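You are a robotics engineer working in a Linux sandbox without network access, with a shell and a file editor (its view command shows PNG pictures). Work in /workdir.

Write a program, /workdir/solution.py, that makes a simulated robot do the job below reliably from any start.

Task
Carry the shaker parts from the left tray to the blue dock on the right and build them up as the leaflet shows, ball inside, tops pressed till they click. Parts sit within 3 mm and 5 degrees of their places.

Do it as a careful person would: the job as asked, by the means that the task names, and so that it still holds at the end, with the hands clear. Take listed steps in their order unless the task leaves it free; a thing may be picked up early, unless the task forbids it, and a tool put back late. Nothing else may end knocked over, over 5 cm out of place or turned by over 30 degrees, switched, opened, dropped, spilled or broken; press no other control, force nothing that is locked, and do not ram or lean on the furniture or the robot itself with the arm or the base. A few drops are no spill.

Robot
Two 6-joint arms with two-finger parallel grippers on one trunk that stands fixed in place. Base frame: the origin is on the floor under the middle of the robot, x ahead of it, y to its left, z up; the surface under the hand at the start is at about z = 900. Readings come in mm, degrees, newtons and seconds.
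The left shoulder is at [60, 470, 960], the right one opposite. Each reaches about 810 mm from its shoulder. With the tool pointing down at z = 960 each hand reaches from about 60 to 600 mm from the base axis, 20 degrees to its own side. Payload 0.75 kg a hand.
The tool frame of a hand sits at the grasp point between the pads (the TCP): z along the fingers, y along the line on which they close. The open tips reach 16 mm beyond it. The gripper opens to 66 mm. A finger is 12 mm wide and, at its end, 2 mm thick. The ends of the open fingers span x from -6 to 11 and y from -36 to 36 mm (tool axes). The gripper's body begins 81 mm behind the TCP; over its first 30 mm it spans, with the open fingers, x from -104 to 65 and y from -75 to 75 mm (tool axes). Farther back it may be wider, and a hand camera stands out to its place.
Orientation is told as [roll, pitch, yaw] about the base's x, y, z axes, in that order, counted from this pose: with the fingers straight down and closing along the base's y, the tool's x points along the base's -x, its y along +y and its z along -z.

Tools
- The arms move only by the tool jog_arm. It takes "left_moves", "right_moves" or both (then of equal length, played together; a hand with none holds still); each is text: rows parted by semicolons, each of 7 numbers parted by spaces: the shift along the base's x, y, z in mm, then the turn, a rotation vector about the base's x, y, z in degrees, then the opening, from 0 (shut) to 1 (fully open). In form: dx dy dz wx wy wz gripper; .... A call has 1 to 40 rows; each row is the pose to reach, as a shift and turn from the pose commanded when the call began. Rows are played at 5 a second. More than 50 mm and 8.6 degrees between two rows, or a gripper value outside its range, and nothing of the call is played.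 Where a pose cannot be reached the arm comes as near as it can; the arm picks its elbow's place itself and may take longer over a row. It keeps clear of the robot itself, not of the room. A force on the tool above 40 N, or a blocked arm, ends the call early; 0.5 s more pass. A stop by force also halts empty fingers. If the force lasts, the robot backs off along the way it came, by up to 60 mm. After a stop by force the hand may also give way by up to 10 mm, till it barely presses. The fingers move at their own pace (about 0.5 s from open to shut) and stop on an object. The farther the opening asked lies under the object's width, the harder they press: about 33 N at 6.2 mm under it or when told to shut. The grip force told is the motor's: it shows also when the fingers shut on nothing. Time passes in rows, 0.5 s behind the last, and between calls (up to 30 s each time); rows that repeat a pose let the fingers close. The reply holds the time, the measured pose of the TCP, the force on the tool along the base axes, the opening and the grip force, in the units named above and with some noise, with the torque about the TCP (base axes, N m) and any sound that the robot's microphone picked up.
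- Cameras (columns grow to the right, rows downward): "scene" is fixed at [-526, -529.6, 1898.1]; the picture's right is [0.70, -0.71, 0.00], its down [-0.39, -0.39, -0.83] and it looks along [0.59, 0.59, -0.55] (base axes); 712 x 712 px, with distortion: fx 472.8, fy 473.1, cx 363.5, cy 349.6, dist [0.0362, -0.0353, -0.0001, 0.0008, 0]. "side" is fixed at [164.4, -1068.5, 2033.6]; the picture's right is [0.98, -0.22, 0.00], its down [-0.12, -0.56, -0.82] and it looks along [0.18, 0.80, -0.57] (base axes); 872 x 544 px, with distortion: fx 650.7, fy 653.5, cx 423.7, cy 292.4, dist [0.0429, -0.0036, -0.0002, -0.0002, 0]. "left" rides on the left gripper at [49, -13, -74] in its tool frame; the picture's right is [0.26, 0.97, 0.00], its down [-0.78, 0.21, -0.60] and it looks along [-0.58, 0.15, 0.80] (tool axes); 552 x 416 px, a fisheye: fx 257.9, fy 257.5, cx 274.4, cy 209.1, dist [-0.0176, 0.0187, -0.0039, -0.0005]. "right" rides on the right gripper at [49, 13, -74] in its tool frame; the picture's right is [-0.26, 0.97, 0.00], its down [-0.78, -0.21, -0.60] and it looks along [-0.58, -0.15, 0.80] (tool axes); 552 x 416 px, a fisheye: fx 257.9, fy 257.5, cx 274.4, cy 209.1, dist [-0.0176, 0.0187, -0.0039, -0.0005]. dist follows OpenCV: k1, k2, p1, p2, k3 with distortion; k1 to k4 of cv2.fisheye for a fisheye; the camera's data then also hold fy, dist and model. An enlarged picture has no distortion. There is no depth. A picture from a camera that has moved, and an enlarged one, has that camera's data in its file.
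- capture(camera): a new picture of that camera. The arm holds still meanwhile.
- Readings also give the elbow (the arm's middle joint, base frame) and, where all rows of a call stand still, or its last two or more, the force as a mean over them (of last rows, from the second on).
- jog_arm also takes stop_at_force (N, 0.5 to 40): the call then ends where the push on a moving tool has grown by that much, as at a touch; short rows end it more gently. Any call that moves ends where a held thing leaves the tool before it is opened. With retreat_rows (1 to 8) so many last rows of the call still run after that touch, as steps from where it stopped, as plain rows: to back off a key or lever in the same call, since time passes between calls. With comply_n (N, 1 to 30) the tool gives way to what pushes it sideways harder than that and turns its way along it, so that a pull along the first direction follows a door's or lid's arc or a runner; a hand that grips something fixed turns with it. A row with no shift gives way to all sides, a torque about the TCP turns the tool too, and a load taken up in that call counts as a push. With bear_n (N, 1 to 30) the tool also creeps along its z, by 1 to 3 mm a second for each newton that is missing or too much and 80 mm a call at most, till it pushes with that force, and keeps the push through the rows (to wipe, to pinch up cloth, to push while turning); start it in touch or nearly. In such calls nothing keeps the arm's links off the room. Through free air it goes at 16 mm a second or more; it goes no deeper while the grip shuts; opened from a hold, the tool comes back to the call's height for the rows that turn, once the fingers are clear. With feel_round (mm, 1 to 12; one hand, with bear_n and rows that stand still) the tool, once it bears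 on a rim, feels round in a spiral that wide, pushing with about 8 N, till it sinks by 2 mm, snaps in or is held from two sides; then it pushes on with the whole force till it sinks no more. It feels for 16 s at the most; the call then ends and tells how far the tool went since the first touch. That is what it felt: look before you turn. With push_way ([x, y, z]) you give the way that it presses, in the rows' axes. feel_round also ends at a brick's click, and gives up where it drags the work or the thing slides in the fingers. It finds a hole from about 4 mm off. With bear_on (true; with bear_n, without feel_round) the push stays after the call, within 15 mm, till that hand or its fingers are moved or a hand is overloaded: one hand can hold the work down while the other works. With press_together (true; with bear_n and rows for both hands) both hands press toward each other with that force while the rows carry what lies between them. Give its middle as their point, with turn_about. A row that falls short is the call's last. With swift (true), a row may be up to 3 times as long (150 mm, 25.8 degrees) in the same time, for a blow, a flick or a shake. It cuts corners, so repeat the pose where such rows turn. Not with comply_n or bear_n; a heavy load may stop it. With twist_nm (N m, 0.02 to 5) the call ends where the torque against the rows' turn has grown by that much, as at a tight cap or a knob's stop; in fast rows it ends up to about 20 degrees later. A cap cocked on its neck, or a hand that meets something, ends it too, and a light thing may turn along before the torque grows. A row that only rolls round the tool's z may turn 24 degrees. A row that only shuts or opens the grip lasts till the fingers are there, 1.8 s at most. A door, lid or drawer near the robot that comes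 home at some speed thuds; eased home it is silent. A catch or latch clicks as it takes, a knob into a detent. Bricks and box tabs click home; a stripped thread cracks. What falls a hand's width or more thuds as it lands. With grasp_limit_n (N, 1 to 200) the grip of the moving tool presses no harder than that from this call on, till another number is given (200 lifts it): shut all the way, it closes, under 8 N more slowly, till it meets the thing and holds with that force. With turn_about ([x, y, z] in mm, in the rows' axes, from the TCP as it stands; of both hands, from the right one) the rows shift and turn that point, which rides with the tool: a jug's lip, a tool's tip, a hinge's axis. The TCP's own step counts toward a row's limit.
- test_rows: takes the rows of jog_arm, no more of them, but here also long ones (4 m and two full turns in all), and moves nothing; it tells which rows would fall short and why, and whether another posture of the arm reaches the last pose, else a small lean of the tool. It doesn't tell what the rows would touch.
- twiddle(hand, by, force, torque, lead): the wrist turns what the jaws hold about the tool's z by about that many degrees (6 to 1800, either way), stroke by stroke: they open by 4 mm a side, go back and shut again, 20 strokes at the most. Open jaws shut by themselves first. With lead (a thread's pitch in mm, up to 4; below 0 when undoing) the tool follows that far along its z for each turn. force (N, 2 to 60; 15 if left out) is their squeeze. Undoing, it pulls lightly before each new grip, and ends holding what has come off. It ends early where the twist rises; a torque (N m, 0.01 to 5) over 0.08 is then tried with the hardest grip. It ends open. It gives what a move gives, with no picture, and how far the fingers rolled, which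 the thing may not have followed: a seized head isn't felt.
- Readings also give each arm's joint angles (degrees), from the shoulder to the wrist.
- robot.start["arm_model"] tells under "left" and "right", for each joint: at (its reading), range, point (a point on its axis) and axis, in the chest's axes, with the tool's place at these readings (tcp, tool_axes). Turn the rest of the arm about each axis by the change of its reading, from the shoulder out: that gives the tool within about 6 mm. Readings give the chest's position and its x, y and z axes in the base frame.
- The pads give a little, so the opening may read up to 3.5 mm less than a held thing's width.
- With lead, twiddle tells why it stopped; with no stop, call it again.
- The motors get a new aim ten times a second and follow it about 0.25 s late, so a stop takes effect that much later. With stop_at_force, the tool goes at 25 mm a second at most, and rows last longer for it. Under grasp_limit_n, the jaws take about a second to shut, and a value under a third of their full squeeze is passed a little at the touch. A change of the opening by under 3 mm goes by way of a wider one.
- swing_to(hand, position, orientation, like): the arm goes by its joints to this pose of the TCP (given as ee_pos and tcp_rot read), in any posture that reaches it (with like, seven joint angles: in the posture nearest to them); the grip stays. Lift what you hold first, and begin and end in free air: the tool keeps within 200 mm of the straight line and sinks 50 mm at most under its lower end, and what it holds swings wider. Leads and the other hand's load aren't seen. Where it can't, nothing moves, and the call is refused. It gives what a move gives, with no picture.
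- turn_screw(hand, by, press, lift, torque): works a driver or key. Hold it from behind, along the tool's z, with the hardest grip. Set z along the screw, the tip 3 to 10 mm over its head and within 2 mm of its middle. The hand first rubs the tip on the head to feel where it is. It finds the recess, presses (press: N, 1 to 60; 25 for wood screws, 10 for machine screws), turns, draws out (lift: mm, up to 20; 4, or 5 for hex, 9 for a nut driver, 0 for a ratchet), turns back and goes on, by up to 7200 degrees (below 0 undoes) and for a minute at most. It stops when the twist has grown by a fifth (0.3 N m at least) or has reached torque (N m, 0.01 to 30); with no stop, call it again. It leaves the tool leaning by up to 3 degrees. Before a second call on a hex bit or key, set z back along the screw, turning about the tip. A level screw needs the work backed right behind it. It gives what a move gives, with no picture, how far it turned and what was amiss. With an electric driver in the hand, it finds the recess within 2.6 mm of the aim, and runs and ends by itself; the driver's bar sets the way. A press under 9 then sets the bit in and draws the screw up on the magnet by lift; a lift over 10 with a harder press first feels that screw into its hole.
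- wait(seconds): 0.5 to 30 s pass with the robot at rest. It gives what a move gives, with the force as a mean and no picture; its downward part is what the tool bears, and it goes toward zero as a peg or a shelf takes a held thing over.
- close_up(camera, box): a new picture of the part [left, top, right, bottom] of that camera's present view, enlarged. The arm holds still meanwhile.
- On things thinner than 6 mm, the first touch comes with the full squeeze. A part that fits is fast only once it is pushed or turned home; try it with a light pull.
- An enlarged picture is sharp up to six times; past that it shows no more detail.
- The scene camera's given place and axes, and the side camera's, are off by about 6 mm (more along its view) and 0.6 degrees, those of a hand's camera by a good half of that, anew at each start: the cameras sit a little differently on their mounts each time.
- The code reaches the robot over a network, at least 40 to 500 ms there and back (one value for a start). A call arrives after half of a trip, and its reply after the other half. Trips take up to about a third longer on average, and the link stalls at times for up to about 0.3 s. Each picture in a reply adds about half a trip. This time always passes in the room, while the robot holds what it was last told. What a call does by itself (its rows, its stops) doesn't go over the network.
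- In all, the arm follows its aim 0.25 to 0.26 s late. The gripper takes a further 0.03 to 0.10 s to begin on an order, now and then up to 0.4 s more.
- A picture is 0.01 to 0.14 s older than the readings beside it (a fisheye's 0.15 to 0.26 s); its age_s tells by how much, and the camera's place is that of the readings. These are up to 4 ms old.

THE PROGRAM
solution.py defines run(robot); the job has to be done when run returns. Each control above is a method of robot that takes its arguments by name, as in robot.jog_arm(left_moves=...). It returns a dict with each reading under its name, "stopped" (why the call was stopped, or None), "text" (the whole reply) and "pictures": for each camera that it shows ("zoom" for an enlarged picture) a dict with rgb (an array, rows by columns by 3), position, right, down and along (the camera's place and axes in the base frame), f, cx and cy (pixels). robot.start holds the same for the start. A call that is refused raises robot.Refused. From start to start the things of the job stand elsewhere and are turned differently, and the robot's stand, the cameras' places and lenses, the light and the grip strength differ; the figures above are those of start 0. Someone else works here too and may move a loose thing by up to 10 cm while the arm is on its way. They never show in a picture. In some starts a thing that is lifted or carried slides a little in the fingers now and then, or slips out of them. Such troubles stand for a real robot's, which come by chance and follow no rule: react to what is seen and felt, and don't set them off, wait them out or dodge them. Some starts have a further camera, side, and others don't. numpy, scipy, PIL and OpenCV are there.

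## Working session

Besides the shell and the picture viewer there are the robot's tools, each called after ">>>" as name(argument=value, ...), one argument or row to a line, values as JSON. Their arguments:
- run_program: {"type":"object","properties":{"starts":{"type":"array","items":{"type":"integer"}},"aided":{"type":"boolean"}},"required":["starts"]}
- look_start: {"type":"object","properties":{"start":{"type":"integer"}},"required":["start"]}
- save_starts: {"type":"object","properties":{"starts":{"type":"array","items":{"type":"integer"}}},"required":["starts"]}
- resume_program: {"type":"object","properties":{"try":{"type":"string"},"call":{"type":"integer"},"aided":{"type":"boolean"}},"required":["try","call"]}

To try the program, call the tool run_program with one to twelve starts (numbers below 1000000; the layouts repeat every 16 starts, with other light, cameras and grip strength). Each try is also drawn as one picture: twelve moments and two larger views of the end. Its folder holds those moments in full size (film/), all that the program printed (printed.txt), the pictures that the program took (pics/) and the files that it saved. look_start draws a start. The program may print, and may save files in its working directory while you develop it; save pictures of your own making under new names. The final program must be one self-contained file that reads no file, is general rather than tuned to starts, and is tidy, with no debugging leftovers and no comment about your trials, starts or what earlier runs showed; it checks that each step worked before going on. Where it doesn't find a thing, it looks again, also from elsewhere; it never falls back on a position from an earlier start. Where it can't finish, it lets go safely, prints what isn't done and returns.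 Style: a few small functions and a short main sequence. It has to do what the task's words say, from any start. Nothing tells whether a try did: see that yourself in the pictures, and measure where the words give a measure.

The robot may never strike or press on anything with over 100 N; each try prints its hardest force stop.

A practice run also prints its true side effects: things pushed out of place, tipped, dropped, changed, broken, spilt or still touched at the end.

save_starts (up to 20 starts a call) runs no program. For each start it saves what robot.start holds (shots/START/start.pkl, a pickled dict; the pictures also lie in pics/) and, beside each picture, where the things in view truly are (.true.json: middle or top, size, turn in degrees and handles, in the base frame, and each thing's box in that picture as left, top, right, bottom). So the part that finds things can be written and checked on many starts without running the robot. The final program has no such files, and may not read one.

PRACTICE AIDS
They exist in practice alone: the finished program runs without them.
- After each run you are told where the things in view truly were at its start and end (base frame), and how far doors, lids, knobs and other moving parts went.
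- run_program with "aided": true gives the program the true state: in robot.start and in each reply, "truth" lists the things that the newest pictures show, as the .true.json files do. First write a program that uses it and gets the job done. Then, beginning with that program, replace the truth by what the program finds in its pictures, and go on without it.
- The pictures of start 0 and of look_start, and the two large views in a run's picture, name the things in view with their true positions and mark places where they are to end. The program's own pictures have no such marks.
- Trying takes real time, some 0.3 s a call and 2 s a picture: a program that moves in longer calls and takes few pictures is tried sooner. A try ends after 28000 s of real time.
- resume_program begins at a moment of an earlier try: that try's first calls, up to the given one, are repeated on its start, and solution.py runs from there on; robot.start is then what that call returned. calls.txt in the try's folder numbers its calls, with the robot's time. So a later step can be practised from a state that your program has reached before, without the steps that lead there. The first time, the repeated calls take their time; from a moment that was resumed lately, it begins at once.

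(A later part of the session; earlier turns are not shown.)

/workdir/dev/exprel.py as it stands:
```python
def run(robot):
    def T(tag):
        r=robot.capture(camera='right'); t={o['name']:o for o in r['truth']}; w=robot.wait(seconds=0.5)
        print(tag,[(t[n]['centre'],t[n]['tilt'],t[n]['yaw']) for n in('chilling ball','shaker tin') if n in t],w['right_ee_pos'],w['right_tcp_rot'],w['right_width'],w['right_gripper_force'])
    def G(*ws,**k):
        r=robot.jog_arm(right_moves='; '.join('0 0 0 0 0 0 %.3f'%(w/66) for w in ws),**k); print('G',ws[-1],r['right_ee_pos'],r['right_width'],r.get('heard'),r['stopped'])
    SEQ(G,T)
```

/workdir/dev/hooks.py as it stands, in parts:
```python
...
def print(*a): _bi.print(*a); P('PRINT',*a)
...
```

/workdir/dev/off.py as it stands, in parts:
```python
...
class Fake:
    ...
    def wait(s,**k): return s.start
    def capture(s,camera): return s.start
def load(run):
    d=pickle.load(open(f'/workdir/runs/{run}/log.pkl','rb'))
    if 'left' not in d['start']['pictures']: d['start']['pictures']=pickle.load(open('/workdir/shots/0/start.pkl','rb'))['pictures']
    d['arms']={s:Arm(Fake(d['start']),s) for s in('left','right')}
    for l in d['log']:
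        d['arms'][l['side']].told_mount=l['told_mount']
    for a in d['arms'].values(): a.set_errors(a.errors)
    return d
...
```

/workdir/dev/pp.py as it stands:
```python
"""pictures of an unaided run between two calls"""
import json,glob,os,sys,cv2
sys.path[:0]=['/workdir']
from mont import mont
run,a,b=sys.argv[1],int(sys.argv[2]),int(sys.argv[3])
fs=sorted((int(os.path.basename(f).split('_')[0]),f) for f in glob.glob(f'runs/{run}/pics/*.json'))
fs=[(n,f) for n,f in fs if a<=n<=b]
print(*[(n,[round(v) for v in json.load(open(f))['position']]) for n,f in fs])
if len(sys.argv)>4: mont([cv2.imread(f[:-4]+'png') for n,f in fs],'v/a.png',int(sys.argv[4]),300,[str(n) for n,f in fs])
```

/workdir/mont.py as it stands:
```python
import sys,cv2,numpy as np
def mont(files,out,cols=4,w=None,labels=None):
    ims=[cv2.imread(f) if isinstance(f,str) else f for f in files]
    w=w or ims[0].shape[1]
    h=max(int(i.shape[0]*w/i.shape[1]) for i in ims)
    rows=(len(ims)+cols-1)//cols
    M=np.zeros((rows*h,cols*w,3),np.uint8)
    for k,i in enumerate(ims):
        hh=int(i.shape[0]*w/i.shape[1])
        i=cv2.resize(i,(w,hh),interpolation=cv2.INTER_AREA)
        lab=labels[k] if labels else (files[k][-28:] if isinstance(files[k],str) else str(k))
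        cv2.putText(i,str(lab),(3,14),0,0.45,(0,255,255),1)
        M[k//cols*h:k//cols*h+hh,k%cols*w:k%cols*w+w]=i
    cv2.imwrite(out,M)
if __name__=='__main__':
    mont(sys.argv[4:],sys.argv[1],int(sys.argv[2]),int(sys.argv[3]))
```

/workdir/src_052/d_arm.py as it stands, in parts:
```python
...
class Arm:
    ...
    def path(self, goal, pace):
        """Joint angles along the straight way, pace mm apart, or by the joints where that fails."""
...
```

```bash
cd /workdir && grep -l "DROP" runs/*/out.txt; grep -h "DROP" runs/*/out.txt | sed 's/.*DROP//; s/hold.*hand/hand/; s/y axis.*//' | sort -s -k1,1 | tr -s ' ' | cut -c1-110; grep -l "EXP start" runs/*/out.txt;  grep -h "EXP" $(grep -l "EXP start" runs/*/out.txt) | tr -s ' ' | cut -c1-150 | head -34
```

```text
runs/028_start15/out.txt
runs/028_start320/out.txt
 0 hand [-0.25 0.11 -0.13] ball [ -0.16 2.37 -81.87] 0.54 true [ 0. 0. -80.] 3 
 0 hand [-0.37 -0.33 -1.51] ball [ -0.03 0.1 -79.91] 0.97 true [ 0. 0. -79.] 2 
 0 hand [ 0.14 -0.04 0.01] ball [ 1.25 0.53 -81.16] 0.50 true [ 0. 0. -78.] 2 
 0 hand [-0.22 -0.02 -0.59] ball [ -0.09 0.16 -80.38] 0.96 true [ 0. 0. -81.] 3 
 0 hand [ 0.78 0.28 -0.59] ball [ 2.09 0.41 -82.95] 0.51 true [ 0. 1. -82.] 6 
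 0 hand [-0.26 -0.15 -0.86] ball [ 0.2 -0.19 -79.34] 0.99 true [ 0. 0. -79.] 1 
 0 hand [-0.33 -0.79 -1.58] ball [ -0.84 -0.69 -78.91] 0.91 true [ -1. -1. -79.] 2 
 0 hand [-0.19 -1.47 -0.77] ball [ 0.95 -0.06 -77.88] 0.89 true [ 1. 0. -78.] 3 
 0 hand [-0.21 -0.38 0.34] ball [ -0.45 0.31 -79.88] 0.92 true [ 0. 0. -81.] 2 
 0 hand [-0.65 -0.38 0.62] ball [ -0.36 0.19 -78.12] 0.94 true [ -1. 0. -78.] 4 
 1 hand [-0.01 -0.23 -0.06] ball [ 1.68 0.99 -80.83] 0.60 true [ 0. 0. -75.] 3 
 1 hand [ 0.28 -0.2 0.06] ball [ 3.52 1.25 -81.03] 0.51 true [ 0. 0. -68.] 2 
 1 hand [ 0.01 0.18 -0.39] ball [ 1.14 0.29 -81.58] 0.53 true [ 0. 0. -77.] 3 
 1 hand [ 0.43 0.7 -0.28] ball [ -0.47 1.36 -80.75] 0.51 true [ 0. 0. -70.] 3 
 1 hand [-0.05 -0.05 -0.08] ball [ 1.8 1.13 -80.72] 0.53 true [ 0. 0. -71.] 7 
 1 hand [-0.7 -0.36 -0.45] ball [ 1.15 0.72 -80.3 ] 0.47 true [ 0. 0. -81.] 0 
 1 hand [-1.38 -0.89 0.22] ball [ 1.17 0.87 -78.51] 0.56 true [ 0. 0. -79.] 2 
 1 hand [-0.44 -0.08 -1.48] ball [ -0.5 0.17 -79.76] 0.95 true [ 0. 0. -79.] 3 
 1 hand [-0.5 -0.2 -0.39] ball [ 1.02 1.03 -82.03] 0.54 true [ 0. 0. -76.] 3 
 1 hand [-1.35 -1.13 0.31] ball [ 0.61 -0.16 -82.27] 0.70 true [ -1. -1. -76.] 4 
 2 hand [ 0.02 -0.33 1.03] ball [ 1.95 0.75 -82.05] 0.56 true [ -1. 0. -81.] 2 
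 2 hand [-0.52 -0.18 -1.91] ball [ 1.19 0.77 -80.29] 0.48 true [ 0. 0. -71.] 2 
 2 hand [ 0.2 -0.16 0.74] ball [ 3.06 1.23 -81.54] 0.55 true [ 0. 0. -75.] 3 
 2 hand [0.05 0.05 0.83] ball [ 2.26 0.37 -80.72] 0.48 true [ 0. 0. -77.] 4 
 2 hand [ 0.34 -0.44 -0.3 ] ball [ 0.2 -0.32 -82.59] 0.98 true [ 0. 0. -82.] 7 
 2 hand [-0.83 -0.75 0.49] ball [ -0.14 0.17 -79.26] 0.65 true [ 0. 0. -75.] 2 
 2 hand [-1.24 -0.03 -0.94] ball [ 0.23 0.23 -80.23] 0.51 true [ -1. 0. -74.] 2 
 2 hand [-0.43 -0.44 -1.12] ball [ 1.84 2.17 -82.52] 0.53 true [ 0. 0. -77.] 1 
 2 hand [-0.49 -1.66 -0.62] ball [ -0.36 -0.91 -80.32] 0.91 true [ -1. 0. -78.] 3 
 2 hand [-0.66 -0.1 0.01] ball [ 0.73 0.65 -80.32] 0.52 true [ 0. 0. -77.] 5 
 3 hand [-0.17 -0.6 -1.27] ball [ -0.24 -0.18 -80.69] 0.98 true [ 0. 0. -80.] 2 
 3 hand [ 0.04 -0.28 0.65] ball [ -0.11 -0.09 -80.16] 0.93 true [ 0. 0. -80.] 2 
 3 hand [-0.49 -0.37 -1.22] ball [ -0.64 -0.26 -82.41] 0.97 true [ 0. 0. -83.] 4 
 3 hand [-0.47 -0.67 0.93] ball [ -0.42 -0.49 -81.17] 0.97 true [ 0. 0. -81.] 5 
 3 hand [0.14 0.12 0.73] ball [ -0.12 -0.15 -80.33] 0.99 true [ 0. 0. -80.] 7 
 3 hand [-0.68 -0.81 -2.29] ball [ -0.75 -0.68 -83.28] 0.95 true [ -1. -1. -84.] 2 
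 3 hand [-0.27 -0.05 0.83] ball [ -0.12 0.59 -80.01] 0.96 true [ 0. 0. -81.] 3 
 3 hand [-0.48 -1.17 -2.4 ] ball [ -0.53 -0.93 -79.99] 0.93 true [ -1. -1. -80.] 1 
 3 hand [-1.02 -0.58 0.81] ball [ -0.9 -0.12 -79.7 ] 0.97 true [ 0. 0. -81.] 4 
 3 hand [-0.36 -0.07 -2.8 ] ball [ -0.7 -0.01 -82.82] 0.94 true [ 0. 0. -84.] 5 
runs/042_start8003/out.txt
runs/042_start8097/out.txt
[250] EXP start [0.55 0.3 0.27] [-1. 0.] [371.0, -438.0, 969.0]
[289] EXP 1 -1 dw -0.3 tipped [-0.09 0.68] back [0.01 0.03] ball [ 370.97 -439.65] true(tool) [-1. -0.1] [371.0, -438.0]
[327] EXP 1 1 dw 2.3 tipped [ 0.4 -0.26] back [ 0.36 -0.29] ball [ 371.02 -439.73] true(tool) [1. 0.1] [371.0, -438.0]
[355] EXP 1.5 -1 dw -0.4 tipped [-0.05 2.1 ] back [0.22 0.09] ball [ 372.23 -434.96] true(tool) [ 0.39 -3.98] [371.0, -438.0]
[387] EXP 1.5 1 dw 0.7 tipped [0.04 1.2 ] back [ 0.15 -0.02] ball [ 371.67 -441.07] true(tool) [ 0.19 -1.99] [371.0, -438.0]
[417] EXP 2 -1 dw -0.4 tipped [-0.06 2.38] back [-0.26 0.06] ball [ 370.76 -435.3 ] true(tool) [-0.61 -4.08] [371.0, -438.0]
[453] EXP 2 1 dw -0.3 tipped [0.1 2.43] back [-0.18 0.24] ball [ 373.1 -443.79] true(tool) [-0.51 -5.07] [371.0, -438.0]
[491] EXP 2.5 -1 dw 0.3 tipped [-0.61 1.77] back [-0.34 0.22] ball [ 370.83 -435.08] true(tool) [-0.61 -4.08] [371.0, -438.0]
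[528] EXP 2.5 1 dw 0.3 tipped [0.18 1.94] back [0.09 0.24] ball [ 372.59 -442.82] true(tool) [-0.71 -3.08] [371.0, -438.0]
[561] EXP 3 -1 dw 0.4 tipped [-0.33 1.22] back [0.06 0.15] ball [ 370.83 -436.13] true(tool) [-0.7 -3.08] [371.0, -438.0]
[591] EXP 3 1 dw 0.4 tipped [0.37 3.17] back [0.21 0.22] ball [ 372.76 -443.89] true(tool) [-0.61 -4.08] [371.0, -438.0]
[622] EXP 2 -1 dw 0.1 tipped [-0.2 1.59] back [-0.02 -0.06] ball [ 370.62 -435.04] true(tool) [-0.61 -4.08] [371.0, -438.0]
[651] EXP 2 1 dw 0.5 tipped [0.27 1.99] back [-0.06 -0.13] ball [ 373.02 -443.79] true(tool) [-0.61 -4.08] [371.0, -438.0]
[681] EXP 1.5 -1 dw 0.3 tipped [0.2 1.01] back [0.12 0.17] ball [ 371.81 -439.61] true(tool) [-0. -0.] [371.0, -438.0]
[713] EXP 1.5 1 dw -0.2 tipped [0.1 2.07] back [-0.05 0.33] ball [ 372.55 -443.72] true(tool) [ 0.39 -3.98] [371.0, -438.0]
[284] EXP start [2.02 0.52 0.52] [0. 0.] [471.0, -287.0, 969.0]
[321] EXP 1 -1 dw 2.6 tipped [-0.17 0. ] back [-0.16 0.04] ball [ 468.54 -294.42] true(tool) [-0. -0.] [471.0, -287.0]
[350] EXP 1 1 dw 2.3 tipped [0.21 0.85] back [0.32 0.29] ball [ 467.91 -293.56] true(tool) [0. 0.] [471.0, -287.0]
[379] EXP 1.5 -1 dw 0.5 tipped [-0.3 0.79] back [-0.14 0.07] ball [ 468.39 -294.43] true(tool) [-0. -0.] [471.0, -287.0]
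[411] EXP 1.5 1 dw -0.6 tipped [0.33 2.35] back [0.25 0.21] ball [ 469.67 -297.97] true(tool) [-1.17 -4.86] [470.0, -287.0]
[446] EXP 2 -1 dw -0.5 tipped [-0.07 1.81] back [0.07 0.1 ] ball [ 466.69 -291.56] true(tool) [-0.13 -2.23] [470.0, -287.0]
[477] EXP 2 1 dw -0.1 tipped [0.53 2.4 ] back [ 0.39 -0.02] ball [ 469.11 -298.44] true(tool) [-0.25 -4.46] [470.0, -287.0]
[508] EXP 2.5 -1 dw -0.5 tipped [-0.15 2.47] back [0.05 0.18] ball [ 465.76 -289.98] true(tool) [ 1.06 -4.99] [470.0, -288.0]
[540] EXP 2.5 1 dw -0.5 tipped [-0.03 2.9 ] back [-0.2 0.26] ball [ 469.39 -298. ] true(tool) [-0.26 -4.46] [470.0, -287.0]
[576] EXP 3 -1 dw -0.3 tipped [-0.17 3.12] back [-0.24 0.23] ball [ 465.88 -289.96] true(tool) [ 1.06 -4.99] [470.0, -288.0]
[614] EXP 3 1 dw -0.2 tipped [0.48 3.78] back [ 0.54 -0.13] ball [ 469.16 -298.31] true(tool) [-0.25 -4.46] [470.0, -288.0]
[655] EXP 2 -1 dw -0.5 tipped [0.01 2.49] back [0.3 0.07] ball [ 465.82 -290.31] true(tool) [ 1.06 -4.99] [470.0, -288.0]
[688] EXP 2 1 dw -0.4 tipped [-0.13 1.72] back [0.08 0.04] ball [ 468.07 -297.24] true(tool) [-0.13 -2.23] [470.0, -288.0]
[731] EXP 1.5 -1 dw -0.3 tipped [0.04 2.7 ] back [0.06 0.32] ball [ 465.34 -290.53] true(tool) [-0.26 -4.46] [470.0, -288.0]
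[760] EXP 1.5 1 dw 0.5 tipped [0.05 0.7 ] back [0.32 0.25] ball [ 466.14 -293. ] true(tool) [0.13 2.23] [470.0, -288.0]
```

```bash
cd /workdir && cat > dev/cn.py <<'EOF'
"""picture file numbers -> call numbers of an unaided run"""
import glob,json,os,sys
run,a,b=sys.argv[1],int(sys.argv[2]),int(sys.argv[3])
fs=sorted((int(os.path.basename(f).split('_')[0]),f) for f in glob.glob(f'runs/{run}/pics/*.json')); fs=[f for f in fs if f[0]]
L=[l.split() for l in open(f'runs/{run}/calls.txt') if l[0].isdigit()]
pics=[l[0] for l in L if l[3] in('capture','close_up')]
print(*[f"{n}=call {c} {[round(v) for v in json.load(open(f))['position']]};" for (n,f),c in zip(fs,pics) if a<=n<=b and json.load(open(f))['position'][1]<-200])
EOF
python dev/cn.py 052_start11219 400 700
```

```text
406=call 363 [369, -419, 1195]; 440=call 395 [325, -436, 1169]; 443=call 398 [299, -440, 1158]; 461=call 416 [296, -439, 1127]; 467=call 422 [325, -408, 1151]; 471=call 425 [300, -401, 1141]; 486=call 440 [301, -399, 1117]; 493=call 447 [260, -432, 1202]; 517=call 470 [258, -433, 1199]; 556=call 507 [296, -427, 1182]; 559=call 510 [297, -426, 1168]; 575=call 526 [300, -426, 1138]; 583=call 533 [259, -432, 1223]; 607=call 557 [256, -433, 1224]; 615=call 564 [423, -218, 1215]; 616=call 565 [423, -218, 1215]; 639=call 588 [362, -593, 1077]; 642=call 591 [360, -592, 1070]; 667=call 615 [357, -585, 1039]; 676=call 624 [238, -476, 1146]; 679=call 627 [256, -435, 1225];
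```

```bash
cd /workdir && python dev/pp.py 052_start11219 438 520 4; sed -n 398,447p runs/052_start11219/calls.txt | awk '{printf "%s:%s ",$1,substr($4,1,1)}'
```

```text
(440, [325, -436, 1169]) (443, [299, -440, 1158]) (461, [296, -439, 1127]) (467, [325, -408, 1151]) (471, [300, -401, 1141]) (486, [301, -399, 1117]) (493, [260, -432, 1202]) (517, [258, -433, 1199])
398:c 399:j 400:j 401:j 402:j 403:j 404:j 405:j 406:j 407:j 408:j 409:j 410:j 411:j 412:j 413:j 414:j 415:w 416:c 417:j 418:j 419:j 420:j 421:w 422:c 423:j 424:w 425:c 426:j 427:j 428:j 429:j 430:j 431:j 432:j 433:j 434:j 435:j 436:j 437:j 438:w 439:w 440:c 441:j 442:j 443:j 444:j 445:j 446:w 447:c 
```

View /workdir/v/a.png

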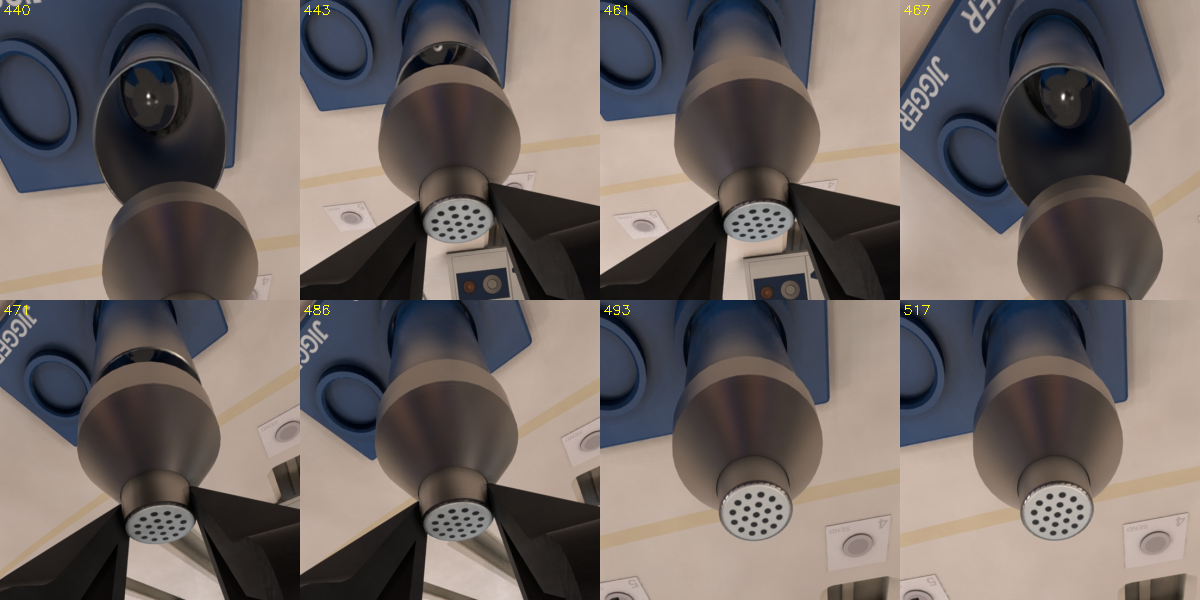

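```bash
cd /workdir && cat > solution.py <<'EOF'
def run(robot):
    r=robot.capture(camera='right'); t={o['name']:o for o in r['truth']}; w=robot.wait(seconds=0.5)
    print([(t[n]['centre'],t[n]['tilt'],t[n]['yaw']) for n in('chilling ball','shaker tin','strainer top') if n in t],w['right_ee_pos'],w['right_tcp_rot'],w['right_ft_force'],t['strainer top'])
EOF
```

```text
(no output)
```

>>> resume_program(
  try="052_start11219",
  call=414,
  aided=true,
)

```text
start 11219: the program ran to its end; ended at 580 s after 2 calls; force stops 0; side effects: sk strainer is still touched; picture: runs/056_start11219/film.png
truly, at the start (base frame, mm): shaker tin middle [252.0, 371.0, 953.0], turned -40.0 degrees; chilling ball middle [361.0, 292.0, 920.0], turned -59.0 degrees; copper jigger middle [431.0, -8.0, 935.0], turned 92.0 degrees; strainer top middle [288.0, 87.0, 930.0], turned -110.0 degrees; shaker cap middle [362.0, 66.0, 915.0], turned -100.0 degrees; drying tray middle [341.0, 177.0, 906.0], turned -89.0 degrees; plastic cup middle [350.0, 410.0, 944.0], turned -90.0 degrees; plastic cup middle [460.0, 410.0, 944.0], turned 10.0 degrees; lane three send button middle [557.0, -130.0, 902.0], slid to -0.0 (shut 0.0, open 2.0); lane two send button middle [571.0, 102.0, 902.0], slid to -0.0 (shut 0.0, open 2.0); plastic cup middle [310.0, 510.0, 944.0], turned 60.0 degrees; plastic cup middle [420.0, 500.0, 944.0], turned -40.0 degrees; lane one send button middle [600.0, 336.0, 902.0], slid to -0.0 (shut 0.0, open 2.0)
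truly, at the end (base frame, mm): shaker tin middle [370.0, -439.0, 969.0], turned -67.0 degrees; chilling ball middle [367.0, -442.0, 936.0], turned 102.0 degrees; copper jigger middle [431.0, -8.0, 935.0], turned 92.0 degrees; strainer top middle [371.0, -438.0, 1046.0], turned -169.0 degrees; shaker cap middle [362.0, 66.0, 915.0], turned -100.0 degrees; shaker dock middle [370.0, -470.0, 920.0], turned -90.0 degrees; plastic cup middle [310.0, 510.0, 944.0], turned 60.0 degrees; plastic cup middle [350.0, 410.0, 944.0], turned -90.0 degrees; lane five send button middle [579.0, -594.0, 902.0], slid to -0.0 (shut 0.0, open 2.0); plastic cup middle [420.0, 500.0, 944.0], turned -40.0 degrees; tall glass middle [350.0, 640.0, 975.0], turned -90.0 degrees; plastic cup middle [460.0, 410.0, 944.0], turned 10.0 degrees; lid middle [530.0, 650.0, 1129.0], turned -70.0 degrees; lane three send button middle [557.0, -130.0, 902.0], slid to -0.0 (shut 0.0, open 2.0); drying tray middle [341.0, 177.0, 906.0], turned -89.0 degrees; orange juice bottle middle [530.0, 650.0, 1016.0], turned -70.0 degrees
truly, parts that move: lane three send button slides from 0 (shut) to 2 (open) mm: -0 at the start, -0 to -0 on the way, -0 at the end; lane two send button slides from 0 (shut) to 2 (open) mm: -0 at the start, -0 to -0 on the way, -0 at the end; lane one send button slides from 0 (shut) to 2 (open) mm: -0 at the start, -0 to -0 on the way, -0 at the end; lane five send button slides from 0 (shut) to 2 (open) mm: -0 at the start, -0 to -0 on the way, -0 at the end
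[([367.0, -442.0, 936.0], 12, 102.0), ([370.0, -439.0, 969.0], 2, -67.0), ([371.0, -438.0, 1046.0], 3, -169.0)] [370.0, -437.2, 1077.4] [2.4, -22.8, 8.9] [4.5, -1.2, 9.9] {'name': 'strainer top', 'centre': [371.0, -438.0, 1046.0], 'size': [63.0, 63.0, 52.0], 'yaw': -169.0, 'tilt': 3, 'foot_top_z': [1018.0, 1073.0]}
```

```bash
cd /workdir && for r in $(ls runs | grep -E '^0(2[4-9]|3|4|5[012])' | awk -F_ '!s[$1]++'); do echo -n "$r: "; grep -A16 "^def put_in_ball" runs/$r/solution.py | grep -m1 "grip(girth(BALL) +" ; echo; done | grep grip | tr -s ' '; cat > dev/ball12.py <<'EOF'
"""deflection of the ball between the last look before the release and the first after"""
import pickle,sys,os,re,numpy as np
for run in sorted(os.listdir('runs')):
    if not re.match(sys.argv[1],run) or not os.path.exists(f'runs/{run}/log.pkl'): continue
    try:
        d=pickle.load(open(f'runs/{run}/log.pkl','rb'))
        g=[p for p in d['plays'] if p['stack'][:2]==['grip','put_in_ball']][-2]
        l=[l for l in d['log'] if l['call']<g['call'] and any(o['name']=='chilling ball' for o in l['truth'])][-1]
        n=[l for l in d['log'] if l['call']>g['call']][0]
        t={o['name']:o for o in l['truth']}; u={o['name']:o for o in n['truth']}
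        b=(g['pose']@np.linalg.inv(l['pose'])@[*t['chilling ball']['centre'],1])[:2]
        e=[o for l in d['log'] for o in l['truth'] if o['name']=='chilling ball'][-1]; f=[o for l in d['log'] for o in l['truth'] if o['name']=='shaker tin'][-1]
        print(run[:3]+'/'+run[9:],'%.1f'%np.linalg.norm(u['chilling ball']['centre'][:2]-b),'%.1f'%np.linalg.norm(np.subtract(u['chilling ball']['centre'],u['shaker tin']['centre'])[:2]),'%.1f'%np.linalg.norm(np.subtract(e['centre'],f['centre'])[:2]),end='; ')
    except Exception as ex: pass
EOF
python dev/ball12.py '0(2[7-9]|3|4|5)'
```

```text
024_start320: arm.grip(girth(BALL) + 4, 6)
025_start328: arm.grip(girth(BALL) + 4, 6)
026_start328: arm.grip(girth(BALL) + 4, 6)
027_start329: arm.grip(girth(BALL) + 4, 6)
028_start15: arm.grip(girth(BALL) + 4, 6)
029_start323: arm.grip(girth(BALL) + 4, 6)
030_start11: arm.grip(girth(BALL) + 4)
031_start4800: arm.grip(girth(BALL) + 4)
032_start4801: arm.grip(girth(BALL) + 4)
033_start4807: arm.grip(girth(BALL) + 4)
034_start7200: arm.grip(girth(BALL) + 4)
040_start7201: arm.grip(girth(BALL) + 4)
041_start8003: arm.grip(girth(BALL) + 4)
042_start8003: arm.grip(girth(BALL) + 4)
043_start9600: arm.grip(girth(BALL) + 4)
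044_start9607: arm.grip(girth(BALL) + 4)
048_start7201: arm.grip(girth(BALL) + 3)
050_start7201: arm.grip(girth(BALL) + 3)
051_start7201: arm.grip(girth(BALL) + 3)
052_start11212: arm.grip(girth(BALL) + 3)
027/329 1.0 1.0 2.0; 027/330 1.4 2.8 2.8; 027/331 1.8 2.0 1.4; 027/332 0.7 2.8 4.5; 027/333 0.3 1.0 1.0; 027/334 0.5 1.0 1.4; 027/335 2.5 1.0 1.0; 028/323 0.4 2.2 1.0; 028/332 0.5 2.0 4.1; 030/11 0.5 1.0 1.0; 030/330 0.5 0.0 1.0; 031/4800 0.8 1.4 1.4; 031/4801 0.5 0.0 1.4; 031/4802 0.9 3.2 4.5; 031/4803 0.3 1.0 1.0; 031/4804 1.0 1.4 1.0; 031/4805 0.4 0.0 1.0; 031/4806 0.5 0.0 4.1; 031/4807 0.6 1.0 1.0; 031/4812 1.0 1.0 2.0; 031/4815 0.5 1.4 1.4; 032/4801 0.9 1.0 2.2; 032/4802 0.2 1.4 3.2; 032/4807 0.5 0.0 1.0; 033/4807 4.3 4.5 4.5; 033/4808 0.3 1.0 1.4; 033/4809 0.6 1.4 1.4; 033/4810 0.9 0.0 1.0; 033/4811 0.4 1.4 1.0; 033/4813 0.2 0.0 1.4; 033/4814 0.1 0.0 0.0; 033/6400 0.6 0.0 1.4; 033/6401 0.9 0.0 1.4; 033/6402 0.4 1.4 2.0; 033/6403 1.1 0.0 0.0; 033/6404 0.4 0.0 0.0; 040/7201 0.7 0.0 2.8; 040/7210 0.8 1.0 2.2; 040/8015 0.9 1.0 1.0; 040/8026 0.2 1.4 2.2; 040/8030 0.2 1.0 1.0; 040/8049 0.9 0.0 0.0; 040/8056 0.7 1.0 1.0; 040/8062 0.3 1.0 1.0; 040/8073 0.5 1.0 2.2; 040/8088 0.5 0.0 1.0; 041/8003 0.4 1.4 1.0; 041/8005 0.5 0.0 1.0; 041/8013 0.5 0.0 0.0; 041/8018 0.5 1.0 1.0; 041/8028 1.6 1.0 1.0; 041/8032 0.5 0.0 0.0; 041/8038 0.4 4.0 3.2; 041/8047 0.9 0.0 1.0; 041/8052 1.1 0.0 0.0; 041/8054 0.6 0.0 0.0; 041/8097 0.7 0.0 1.4; 042/8003 0.4 1.0 4.0; 042/8097 0.5 0.0 2.2; 044/9607 0.2 1.0 1.4; 044/9608 0.7 0.0 1.4; 044/9609 0.5 1.0 2.2; 044/9611 0.9 0.0 1.4; 048/7201 1.1 1.4 1.0; 048/7210 1.1 1.0 3.0; 048/8088 0.5 0.0 1.0; 048/9608 1.2 5.0 4.1; 048/9609 1.0 1.0 1.0; 048/9611 1.7 3.6 3.6; 050/7201 0.9 0.0 1.0; 050/7210 1.3 1.0 1.4; 050/8088 1.5 2.2 3.0; 050/9608 0.7 0.0 1.4; 050/9609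 0.9 1.4 1.4; 050/9611 0.1 1.0 2.2; 051/7201 2.2 1.4 3.6; 051/8088 1.1 1.4 1.4; 051/9608 0.5 1.0 1.0; 051/9611 0.8 1.0 1.4; 
```

```bash
cd /workdir && (cat dev/exprel.py; echo "def SEQ(G,T): G(37,37); T('after')") > solution.py
```

```text
(no output)
```

>>> resume_program(
  try="052_start11219",
  call=355,
  aided=true,
)

```text
start 11219: the program ran to its end; ended at 500 s after 3 calls; force stops 0; side effects: none; picture: runs/057_start11219/film.png
truly, at the start (base frame, mm): shaker tin middle [252.0, 371.0, 953.0], turned -40.0 degrees; chilling ball middle [361.0, 292.0, 920.0], turned -59.0 degrees; copper jigger middle [431.0, -8.0, 935.0], turned 92.0 degrees; strainer top middle [288.0, 87.0, 930.0], turned -110.0 degrees; shaker cap middle [362.0, 66.0, 915.0], turned -100.0 degrees; drying tray middle [341.0, 177.0, 906.0], turned -89.0 degrees; plastic cup middle [350.0, 410.0, 944.0], turned -90.0 degrees; plastic cup middle [460.0, 410.0, 944.0], turned 10.0 degrees; lane three send button middle [557.0, -130.0, 902.0], slid to -0.0 (shut 0.0, open 2.0); lane two send button middle [571.0, 102.0, 902.0], slid to -0.0 (shut 0.0, open 2.0); plastic cup middle [310.0, 510.0, 944.0], turned 60.0 degrees; plastic cup middle [420.0, 500.0, 944.0], turned -40.0 degrees; lane one send button middle [600.0, 336.0, 902.0], slid to -0.0 (shut 0.0, open 2.0)
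truly, at the end (base frame, mm): shaker tin middle [371.0, -438.0, 969.0], turned -67.0 degrees; chilling ball middle [369.0, -441.0, 936.0], turned 102.0 degrees; copper jigger middle [431.0, -8.0, 935.0], turned 92.0 degrees; strainer top middle [288.0, 87.0, 930.0], turned -110.0 degrees; shaker cap middle [362.0, 66.0, 915.0], turned -100.0 degrees; shaker dock middle [370.0, -470.0, 920.0], turned -90.0 degrees; lane four send button middle [561.0, -362.0, 902.0], slid to -0.0 (shut 0.0, open 2.0); plastic cup middle [310.0, 510.0, 944.0], turned 60.0 degrees; lane five send button middle [579.0, -594.0, 902.0], slid to -0.0 (shut 0.0, open 2.0); plastic cup middle [350.0, 410.0, 944.0], turned -90.0 degrees; plastic cup middle [420.0, 500.0, 944.0], turned -40.0 degrees; tall glass middle [350.0, 640.0, 975.0], turned -90.0 degrees; plastic cup middle [460.0, 410.0, 944.0], turned 10.0 degrees; lid middle [530.0, 650.0, 1129.0], turned -70.0 degrees; lane three send button middle [557.0, -130.0, 902.0], slid to -0.0 (shut 0.0, open 2.0); drying tray middle [341.0, 177.0, 906.0], turned -89.0 degrees
truly, parts that move: lane three send button slides from 0 (shut) to 2 (open) mm: -0 at the start, -0 to -0 on the way, -0 at the end; lane two send button slides from 0 (shut) to 2 (open) mm: -0 at the start, -0 to -0 on the way, -0 at the end; lane one send button slides from 0 (shut) to 2 (open) mm: -0 at the start, -0 to -0 on the way, -0 at the end; lane five send button slides from 0 (shut) to 2 (open) mm: -0 at the start, -0 to -0 on the way, -0 at the end; lane four send button slides from 0 (shut) to 2 (open) mm: -0 at the start, -0 to -0 on the way, -0 at the end
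G 37 [375.0, -434.9, 1032.0] 37.5 None None
after [([369.0, -441.0, 936.0], 6, 102.0), ([371.0, -438.0, 969.0], 0, -67.0)] [374.9, -434.9, 1031.8] [2.2, -0.8, 9.2] 37.5 0.0
```

```bash
cd /workdir && cat > solution.py <<'EOF'
def run(robot):
    r=robot.jog_arm(right_moves='0 0 0 0 0 0 0.56')
    for k in range(4):
        r=robot.capture(camera='right'); t={o['name']:o for o in r['truth']}
        print([(t[n]['centre'],t[n]['tilt']) for n in('chilling ball','shaker tin') if n in t],r.get('clock'))
EOF
```

```text
(no output)
```

>>> resume_program(
  try="052_start11219",
  call=355,
  aided=true,
)

```text
start 11219: the program ran to its end; ended at 500 s after 5 calls; force stops 0; side effects: none; picture: runs/058_start11219/film.png
truly, at the start (base frame, mm): shaker tin middle [252.0, 371.0, 953.0], turned -40.0 degrees; chilling ball middle [361.0, 292.0, 920.0], turned -59.0 degrees; copper jigger middle [431.0, -8.0, 935.0], turned 92.0 degrees; strainer top middle [288.0, 87.0, 930.0], turned -110.0 degrees; shaker cap middle [362.0, 66.0, 915.0], turned -100.0 degrees; drying tray middle [341.0, 177.0, 906.0], turned -89.0 degrees; plastic cup middle [350.0, 410.0, 944.0], turned -90.0 degrees; plastic cup middle [460.0, 410.0, 944.0], turned 10.0 degrees; lane three send button middle [557.0, -130.0, 902.0], slid to -0.0 (shut 0.0, open 2.0); lane two send button middle [571.0, 102.0, 902.0], slid to -0.0 (shut 0.0, open 2.0); plastic cup middle [310.0, 510.0, 944.0], turned 60.0 degrees; plastic cup middle [420.0, 500.0, 944.0], turned -40.0 degrees; lane one send button middle [600.0, 336.0, 902.0], slid to -0.0 (shut 0.0, open 2.0)
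truly, at the end (base frame, mm): shaker tin middle [371.0, -438.0, 969.0], turned -68.0 degrees; chilling ball middle [369.0, -441.0, 936.0], turned 102.0 degrees; copper jigger middle [431.0, -8.0, 935.0], turned 92.0 degrees; strainer top middle [288.0, 87.0, 930.0], turned -110.0 degrees; shaker cap middle [362.0, 66.0, 915.0], turned -100.0 degrees; shaker dock middle [370.0, -470.0, 920.0], turned -90.0 degrees; lane four send button middle [561.0, -362.0, 902.0], slid to -0.0 (shut 0.0, open 2.0); plastic cup middle [310.0, 510.0, 944.0], turned 60.0 degrees; lane five send button middle [579.0, -594.0, 902.0], slid to -0.0 (shut 0.0, open 2.0); plastic cup middle [350.0, 410.0, 944.0], turned -90.0 degrees; plastic cup middle [420.0, 500.0, 944.0], turned -40.0 degrees; tall glass middle [350.0, 640.0, 975.0], turned -90.0 degrees; plastic cup middle [460.0, 410.0, 944.0], turned 10.0 degrees; lid middle [530.0, 650.0, 1129.0], turned -70.0 degrees; lane three send button middle [557.0, -130.0, 902.0], slid to -0.0 (shut 0.0, open 2.0); drying tray middle [341.0, 177.0, 906.0], turned -89.0 degrees
truly, parts that move: lane three send button slides from 0 (shut) to 2 (open) mm: -0 at the start, -0 to -0 on the way, -0 at the end; lane two send button slides from 0 (shut) to 2 (open) mm: -0 at the start, -0 to -0 on the way, -0 at the end; lane one send button slides from 0 (shut) to 2 (open) mm: -0 at the start, -0 to -0 on the way, -0 at the end; lane five send button slides from 0 (shut) to 2 (open) mm: -0 at the start, -0 to -0 on the way, -0 at the end; lane four send button slides from 0 (shut) to 2 (open) mm: -0 at the start, -0 to -0 on the way, -0 at the end
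[([369.0, -441.0, 936.0], 6), ([371.0, -438.0, 969.0], 0)] None
[([369.0, -441.0, 936.0], 6), ([371.0, -438.0, 969.0], 0)] None
[([369.0, -441.0, 936.0], 6), ([371.0, -438.0, 969.0], 0)] None
[([369.0, -441.0, 936.0], 6), ([371.0, -438.0, 969.0], 0)] None
```

```bash
cd /workdir && (cat dev/exprel.py; echo "def SEQ(G,T): G(*[21+15*k/10 for k in range(1,11)],36); T('after')") > solution.py; python - <<'EOF'
import pickle
for run in ['050_start8088','051_start7201','048_start9611','033_start4807','050_start7210']:
    d=pickle.load(open(f'runs/{run}/log.pkl','rb'))
    g=[p for p in d['plays'] if p['stack'][:2]==['grip','put_in_ball']][-2]
    n=[l for l in d['log'] if l['call']>g['call']][0]; u={o['name']:o for o in n['truth']}
    print(run,g['call']-1,u['chilling ball']['centre'],u['shaker tin']['centre'])
EOF
```

```text
050_start8088 250 [373.0, -337.0, 936.0] [371.0, -338.0, 969.0]
051_start7201 254 [472.0, -289.0, 936.0] [471.0, -288.0, 969.0]
048_start9611 257 [373.0, -289.0, 936.0] [370.0, -287.0, 969.0]
033_start4807 306 [419.0, -383.0, 936.0] [421.0, -387.0, 969.0]
050_start7210 245 [470.0, -437.0, 936.0] [470.0, -438.0, 969.0]
```

>>> resume_program(
  try="052_start11219",
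  call=355,
  aided=true,
)

```text
start 11219: the program ran to its end; ended at 502 s after 3 calls; force stops 0; side effects: none; picture: runs/059_start11219/film.png
truly, at the start (base frame, mm): shaker tin middle [252.0, 371.0, 953.0], turned -40.0 degrees; chilling ball middle [361.0, 292.0, 920.0], turned -59.0 degrees; copper jigger middle [431.0, -8.0, 935.0], turned 92.0 degrees; strainer top middle [288.0, 87.0, 930.0], turned -110.0 degrees; shaker cap middle [362.0, 66.0, 915.0], turned -100.0 degrees; drying tray middle [341.0, 177.0, 906.0], turned -89.0 degrees; plastic cup middle [350.0, 410.0, 944.0], turned -90.0 degrees; plastic cup middle [460.0, 410.0, 944.0], turned 10.0 degrees; lane three send button middle [557.0, -130.0, 902.0], slid to -0.0 (shut 0.0, open 2.0); lane two send button middle [571.0, 102.0, 902.0], slid to -0.0 (shut 0.0, open 2.0); plastic cup middle [310.0, 510.0, 944.0], turned 60.0 degrees; plastic cup middle [420.0, 500.0, 944.0], turned -40.0 degrees; lane one send button middle [600.0, 336.0, 902.0], slid to -0.0 (shut 0.0, open 2.0)
truly, at the end (base frame, mm): shaker tin middle [371.0, -438.0, 969.0], turned -67.0 degrees; chilling ball middle [371.0, -437.0, 936.0], turned 102.0 degrees; copper jigger middle [431.0, -8.0, 935.0], turned 92.0 degrees; strainer top middle [288.0, 87.0, 930.0], turned -110.0 degrees; shaker cap middle [362.0, 66.0, 915.0], turned -100.0 degrees; shaker dock middle [370.0, -470.0, 920.0], turned -90.0 degrees; lane four send button middle [561.0, -362.0, 902.0], slid to -0.0 (shut 0.0, open 2.0); plastic cup middle [310.0, 510.0, 944.0], turned 60.0 degrees; lane five send button middle [579.0, -594.0, 902.0], slid to -0.0 (shut 0.0, open 2.0); plastic cup middle [350.0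, 410.0, 944.0], turned -90.0 degrees; plastic cup middle [420.0, 500.0, 944.0], turned -40.0 degrees; tall glass middle [350.0, 640.0, 975.0], turned -90.0 degrees; plastic cup middle [460.0, 410.0, 944.0], turned 10.0 degrees; lid middle [530.0, 650.0, 1129.0], turned -70.0 degrees; lane three send button middle [557.0, -130.0, 902.0], slid to -0.0 (shut 0.0, open 2.0); drying tray middle [341.0, 177.0, 906.0], turned -89.0 degrees
truly, parts that move: lane three send button slides from 0 (shut) to 2 (open) mm: -0 at the start, -0 to -0 on the way, -0 at the end; lane two send button slides from 0 (shut) to 2 (open) mm: -0 at the start, -0 to -0 on the way, -0 at the end; lane one send button slides from 0 (shut) to 2 (open) mm: -0 at the start, -0 to -0 on the way, -0 at the end; lane five send button slides from 0 (shut) to 2 (open) mm: -0 at the start, -0 to -0 on the way, -0 at the end; lane four send button slides from 0 (shut) to 2 (open) mm: -0 at the start, -0 to -0 on the way, -0 at the end
G 36 [375.0, -434.2, 1031.6] 36.2 None None
after [([371.0, -437.0, 936.0], 4, 102.0), ([371.0, -438.0, 969.0], 0, -67.0)] [374.9, -434.2, 1031.4] [2.2, -0.8, 9.3] 36.2 0.0
```

>>> resume_program(
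  try="050_start8088",
  call=250,
  aided=true,
)

```text
start 8088: the program ran to its end; ended at 322 s after 3 calls; force stops 0; side effects: sk tin is still touched; picture: runs/060_start8088/film.png
truly, at the start (base frame, mm): shaker tin middle [522.0, 101.0, 953.0], turned 84.0 degrees; chilling ball middle [429.0, 315.0, 920.0], turned 92.0 degrees; copper jigger middle [384.0, 204.0, 939.0], turned 165.0 degrees; strainer top middle [307.0, 154.0, 930.0], turned -96.0 degrees; shaker cap middle [514.0, 290.0, 911.0], turned 132.0 degrees; drying tray middle [352.0, 239.0, 906.0], turned -96.0 degrees; shaker dock middle [370.0, -370.0, 920.0], turned -90.0 degrees; plastic cup middle [350.0, 510.0, 944.0], turned -90.0 degrees; plastic cup middle [460.0, 510.0, 944.0], turned 10.0 degrees; lane two send button middle [571.0, 202.0, 902.0], slid to -0.0 (shut 0.0, open 2.0); lane five send button middle [579.0, -494.0, 902.0], slid to -0.0 (shut 0.0, open 2.0); plastic cup middle [310.0, 610.0, 944.0], turned 60.0 degrees; plastic cup middle [420.0, 600.0, 944.0], turned -40.0 degrees; sponge middle [320.0, -810.0, 916.0]; lane four send button middle [561.0, -261.0, 902.0], slid to -0.0 (shut 0.0, open 2.0); lane one send button middle [600.0, 437.0, 902.0], slid to -0.0 (shut 0.0, open 2.0)
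truly, at the end (base frame, mm): shaker tin middle [371.0, -338.0, 969.0], turned 23.0 degrees; chilling ball middle [372.0, -338.0, 936.0], turned -4.0 degrees; copper jigger middle [384.0, 204.0, 939.0], turned 165.0 degrees; strainer top middle [307.0, 154.0, 930.0], turned -96.0 degrees; shaker cap middle [514.0, 290.0, 911.0], turned 132.0 degrees; shaker dock middle [370.0, -370.0, 920.0], turned -90.0 degrees; lane four send button middle [561.0, -261.0, 902.0], slid to -0.0 (shut 0.0, open 2.0); lane five send button middle [579.0, -494.0, 902.0], slid to -0.0 (shut 0.0, open 2.0); plastic cup middle [350.0, 510.0, 944.0], turned -90.0 degrees; plastic cup middle [310.0, 610.0, 944.0], turned 60.0 degrees; plastic cup middle [460.0, 510.0, 944.0], turned 10.0 degrees; plastic cup middle [420.0, 600.0, 944.0], turned -40.0 degrees; drying tray middle [352.0, 239.0, 906.0], turned -96.0 degrees; lane three send button middle [557.0, -30.0, 902.0], slid to -0.0 (shut 0.0, open 2.0); leaflet middle [739.0, -144.0, 1033.0], turned -83.0 degrees; tall glass middle [350.0, 740.0, 975.0], turned -90.0 degrees
truly, parts that move: lane two send button slides from 0 (shut) to 2 (open) mm: -0 at the start, -0 to -0 on the way, -0 at the end; lane five send button slides from 0 (shut) to 2 (open) mm: -0 at the start, -0 to -0 on the way, -0 at the end; lane four send button slides from 0 (shut) to 2 (open) mm: -0 at the start, -0 to -0 on the way, -0 at the end; lane one send button slides from 0 (shut) to 2 (open) mm: -0 at the start, -0 to -0 on the way, -0 at the end; lane three send button slides from 0 (shut) to 2 (open) mm: -0 at the start, -0 to -0 on the way, -0 at the end
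G 36 [376.5, -337.1, 1029.2] 37.5 None None
after [([372.0, -338.0, 936.0], 2, -4.0), ([371.0, -338.0, 969.0], 0, 23.0)] [376.4, -337.1, 1029.2] [-0.6, -1.6, 17.1] 35.1 0.1
```

>>> resume_program(
  try="051_start7201",
  call=254,
  aided=true,
)

```text
start 7201: the program ran to its end; ended at 372 s after 3 calls; force stops 0; side effects: none; picture: runs/061_start7201/film.png
truly, at the start (base frame, mm): shaker tin middle [588.0, 390.0, 953.0], turned 57.0 degrees; chilling ball middle [487.0, 454.0, 920.0], turned 18.0 degrees; copper jigger middle [537.0, 42.0, 935.0], turned 157.0 degrees; strainer top middle [447.0, 254.0, 930.0], turned -135.0 degrees; shaker cap middle [376.0, 454.0, 915.0], turned 140.0 degrees; drying tray middle [447.0, 341.0, 906.0], turned -90.0 degrees; plastic cup middle [450.0, 560.0, 944.0], turned -90.0 degrees; plastic cup middle [560.0, 560.0, 944.0], turned 10.0 degrees; plastic cup middle [410.0, 660.0, 944.0], turned 60.0 degrees; shaker dock middle [470.0, -320.0, 920.0], turned -90.0 degrees; plastic cup middle [520.0, 650.0, 944.0], turned -40.0 degrees; sponge middle [420.0, -760.0, 916.0]; lane two send button middle [671.0, 252.0, 902.0], slid to -0.0 (shut 0.0, open 2.0); lane one send button middle [700.0, 487.0, 902.0], slid to -0.0 (shut 0.0, open 2.0); tall glass middle [450.0, 790.0, 975.0], turned -90.0 degrees
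truly, at the end (base frame, mm): shaker tin middle [471.0, -288.0, 969.0], turned -11.0 degrees; chilling ball middle [471.0, -288.0, 936.0], turned -147.0 degrees; copper jigger middle [537.0, 42.0, 935.0], turned 157.0 degrees; strainer top middle [447.0, 254.0, 930.0], turned -135.0 degrees; shaker cap middle [376.0, 454.0, 915.0], turned 140.0 degrees; shaker dock middle [470.0, -320.0, 920.0], turned -90.0 degrees; lane four send button middle [661.0, -211.0, 902.0], slid to -0.0 (shut 0.0, open 2.0); lane five send button middle [679.0, -444.0, 902.0], slid to -0.0 (shut 0.0, open 2.0); plastic cup middle [450.0, 560.0, 944.0], turned -90.0 degrees; drying tray middle [447.0, 341.0, 906.0], turned -90.0 degrees; lane three send button middle [657.0, 20.0, 902.0], slid to -0.0 (shut 0.0, open 2.0); plastic cup middle [410.0, 660.0, 944.0], turned 60.0 degrees; plastic cup middle [560.0, 560.0, 944.0], turned 10.0 degrees; plastic cup middle [520.0, 650.0, 944.0], turned -40.0 degrees
truly, parts that move: lane two send button slides from 0 (shut) to 2 (open) mm: -0 at the start, -0 to -0 on the way, -0 at the end; lane one send button slides from 0 (shut) to 2 (open) mm: -0 at the start, -0 to -0 on the way, -0 at the end; lane three send button slides from 0 (shut) to 2 (open) mm: -0 at the start, -0 to -0 on the way, -0 at the end; shaker lid turns from 0 (shut) to 100 (open) degrees: 100 at the start, 100 to 100 on the way, 100 at the end; lane four send button slides from 0 (shut) to 2 (open) mm: -0 at the start, -0 to -0 on the way, -0 at the end; lane five send button slides from 0 (shut) to 2 (open) mm: -0 at the start, -0 to -0 on the way, -0 at the end
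G 36 [471.2, -285.0, 1038.5] 35.9 thud None
after [([471.0, -288.0, 936.0], 3, -147.0), ([471.0, -288.0, 969.0], 0, -11.0)] [471.2, -285.0, 1038.4] [1.8, -11.3, 21.4] 35.9 0.1
```

>>> resume_program(
  try="033_start4807",
  call=306,
  aided=true,
)

```text
start 4807: the program ran to its end; ended at 447 s after 3 calls; force stops 0; side effects: sk tin is still touched; picture: runs/062_start4807/film.png
truly, at the start (base frame, mm): shaker tin middle [442.0, 134.0, 957.0], turned 178.0 degrees; chilling ball middle [566.0, 285.0, 916.0], turned -116.0 degrees; copper jigger middle [379.0, 320.0, 939.0], turned -178.0 degrees; strainer top middle [355.0, 150.0, 930.0], turned -91.0 degrees; shaker cap middle [532.0, 179.0, 911.0], turned 161.0 degrees; drying tray middle [392.0, 240.0, 906.0], turned -91.0 degrees; plastic cup middle [400.0, 460.0, 944.0], turned -90.0 degrees; plastic cup middle [510.0, 460.0, 944.0], turned 10.0 degrees; plastic cup middle [360.0, 560.0, 944.0], turned 60.0 degrees; plastic cup middle [470.0, 550.0, 944.0], turned -40.0 degrees; lane two send button middle [621.0, 152.0, 902.0], slid to -0.0 (shut 0.0, open 2.0); lane three send button middle [607.0, -80.0, 902.0], slid to -0.0 (shut 0.0, open 2.0); lane one send button middle [650.0, 386.0, 902.0], slid to -0.0 (shut 0.0, open 2.0); shaker dock middle [420.0, -420.0, 920.0], turned -90.0 degrees
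truly, at the end (base frame, mm): shaker tin middle [421.0, -387.0, 969.0], turned 111.0 degrees; chilling ball middle [420.0, -386.0, 936.0], turned 158.0 degrees; copper jigger middle [379.0, 320.0, 939.0], turned -178.0 degrees; strainer top middle [355.0, 150.0, 930.0], turned -91.0 degrees; shaker cap middle [532.0, 179.0, 911.0], turned 161.0 degrees; shaker dock middle [420.0, -420.0, 920.0], turned -90.0 degrees; lane four send button middle [611.0, -312.0, 902.0], slid to -0.0 (shut 0.0, open 2.0); lane five send button middle [629.0, -544.0, 902.0], slid to -0.0 (shut 0.0, open 2.0); plastic cup middle [400.0, 460.0, 944.0], turned -90.0 degrees; plastic cup middle [360.0, 560.0, 944.0], turned 60.0 degrees; plastic cup middle [470.0, 550.0, 944.0], turned -40.0 degrees; leaflet middle [744.0, -185.0, 1033.0], turned -92.0 degrees; plastic cup middle [510.0, 460.0, 944.0], turned 10.0 degrees; lane three send button middle [607.0, -80.0, 902.0], slid to -0.0 (shut 0.0, open 2.0); drying tray middle [392.0, 240.0, 906.0], turned -91.0 degrees; tall glass middle [400.0, 690.0, 975.0], turned -90.0 degrees
truly, parts that move: lane two send button slides from 0 (shut) to 2 (open) mm: -0 at the start, -0 to -0 on the way, -0 at the end; lane three send button slides from 0 (shut) to 2 (open) mm: -0 at the start, -0 to -0 on the way, -0 at the end; lane one send button slides from 0 (shut) to 2 (open) mm: -0 at the start, -0 to -0 on the way, -0 at the end; lane four send button slides from 0 (shut) to 2 (open) mm: -0 at the start, -0 to -0 on the way, -0 at the end; lane five send button slides from 0 (shut) to 2 (open) mm: -0 at the start, -0 to -0 on the way, -0 at the end
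G 36 [420.6, -388.0, 1028.0] 36.1 None None
after [([420.0, -387.0, 936.0], 4, 158.0), ([421.0, -387.0, 969.0], 0, 111.0)] [420.5, -387.7, 1027.9] [3.6, -6.5, 6.8] 36.1 0.0
```

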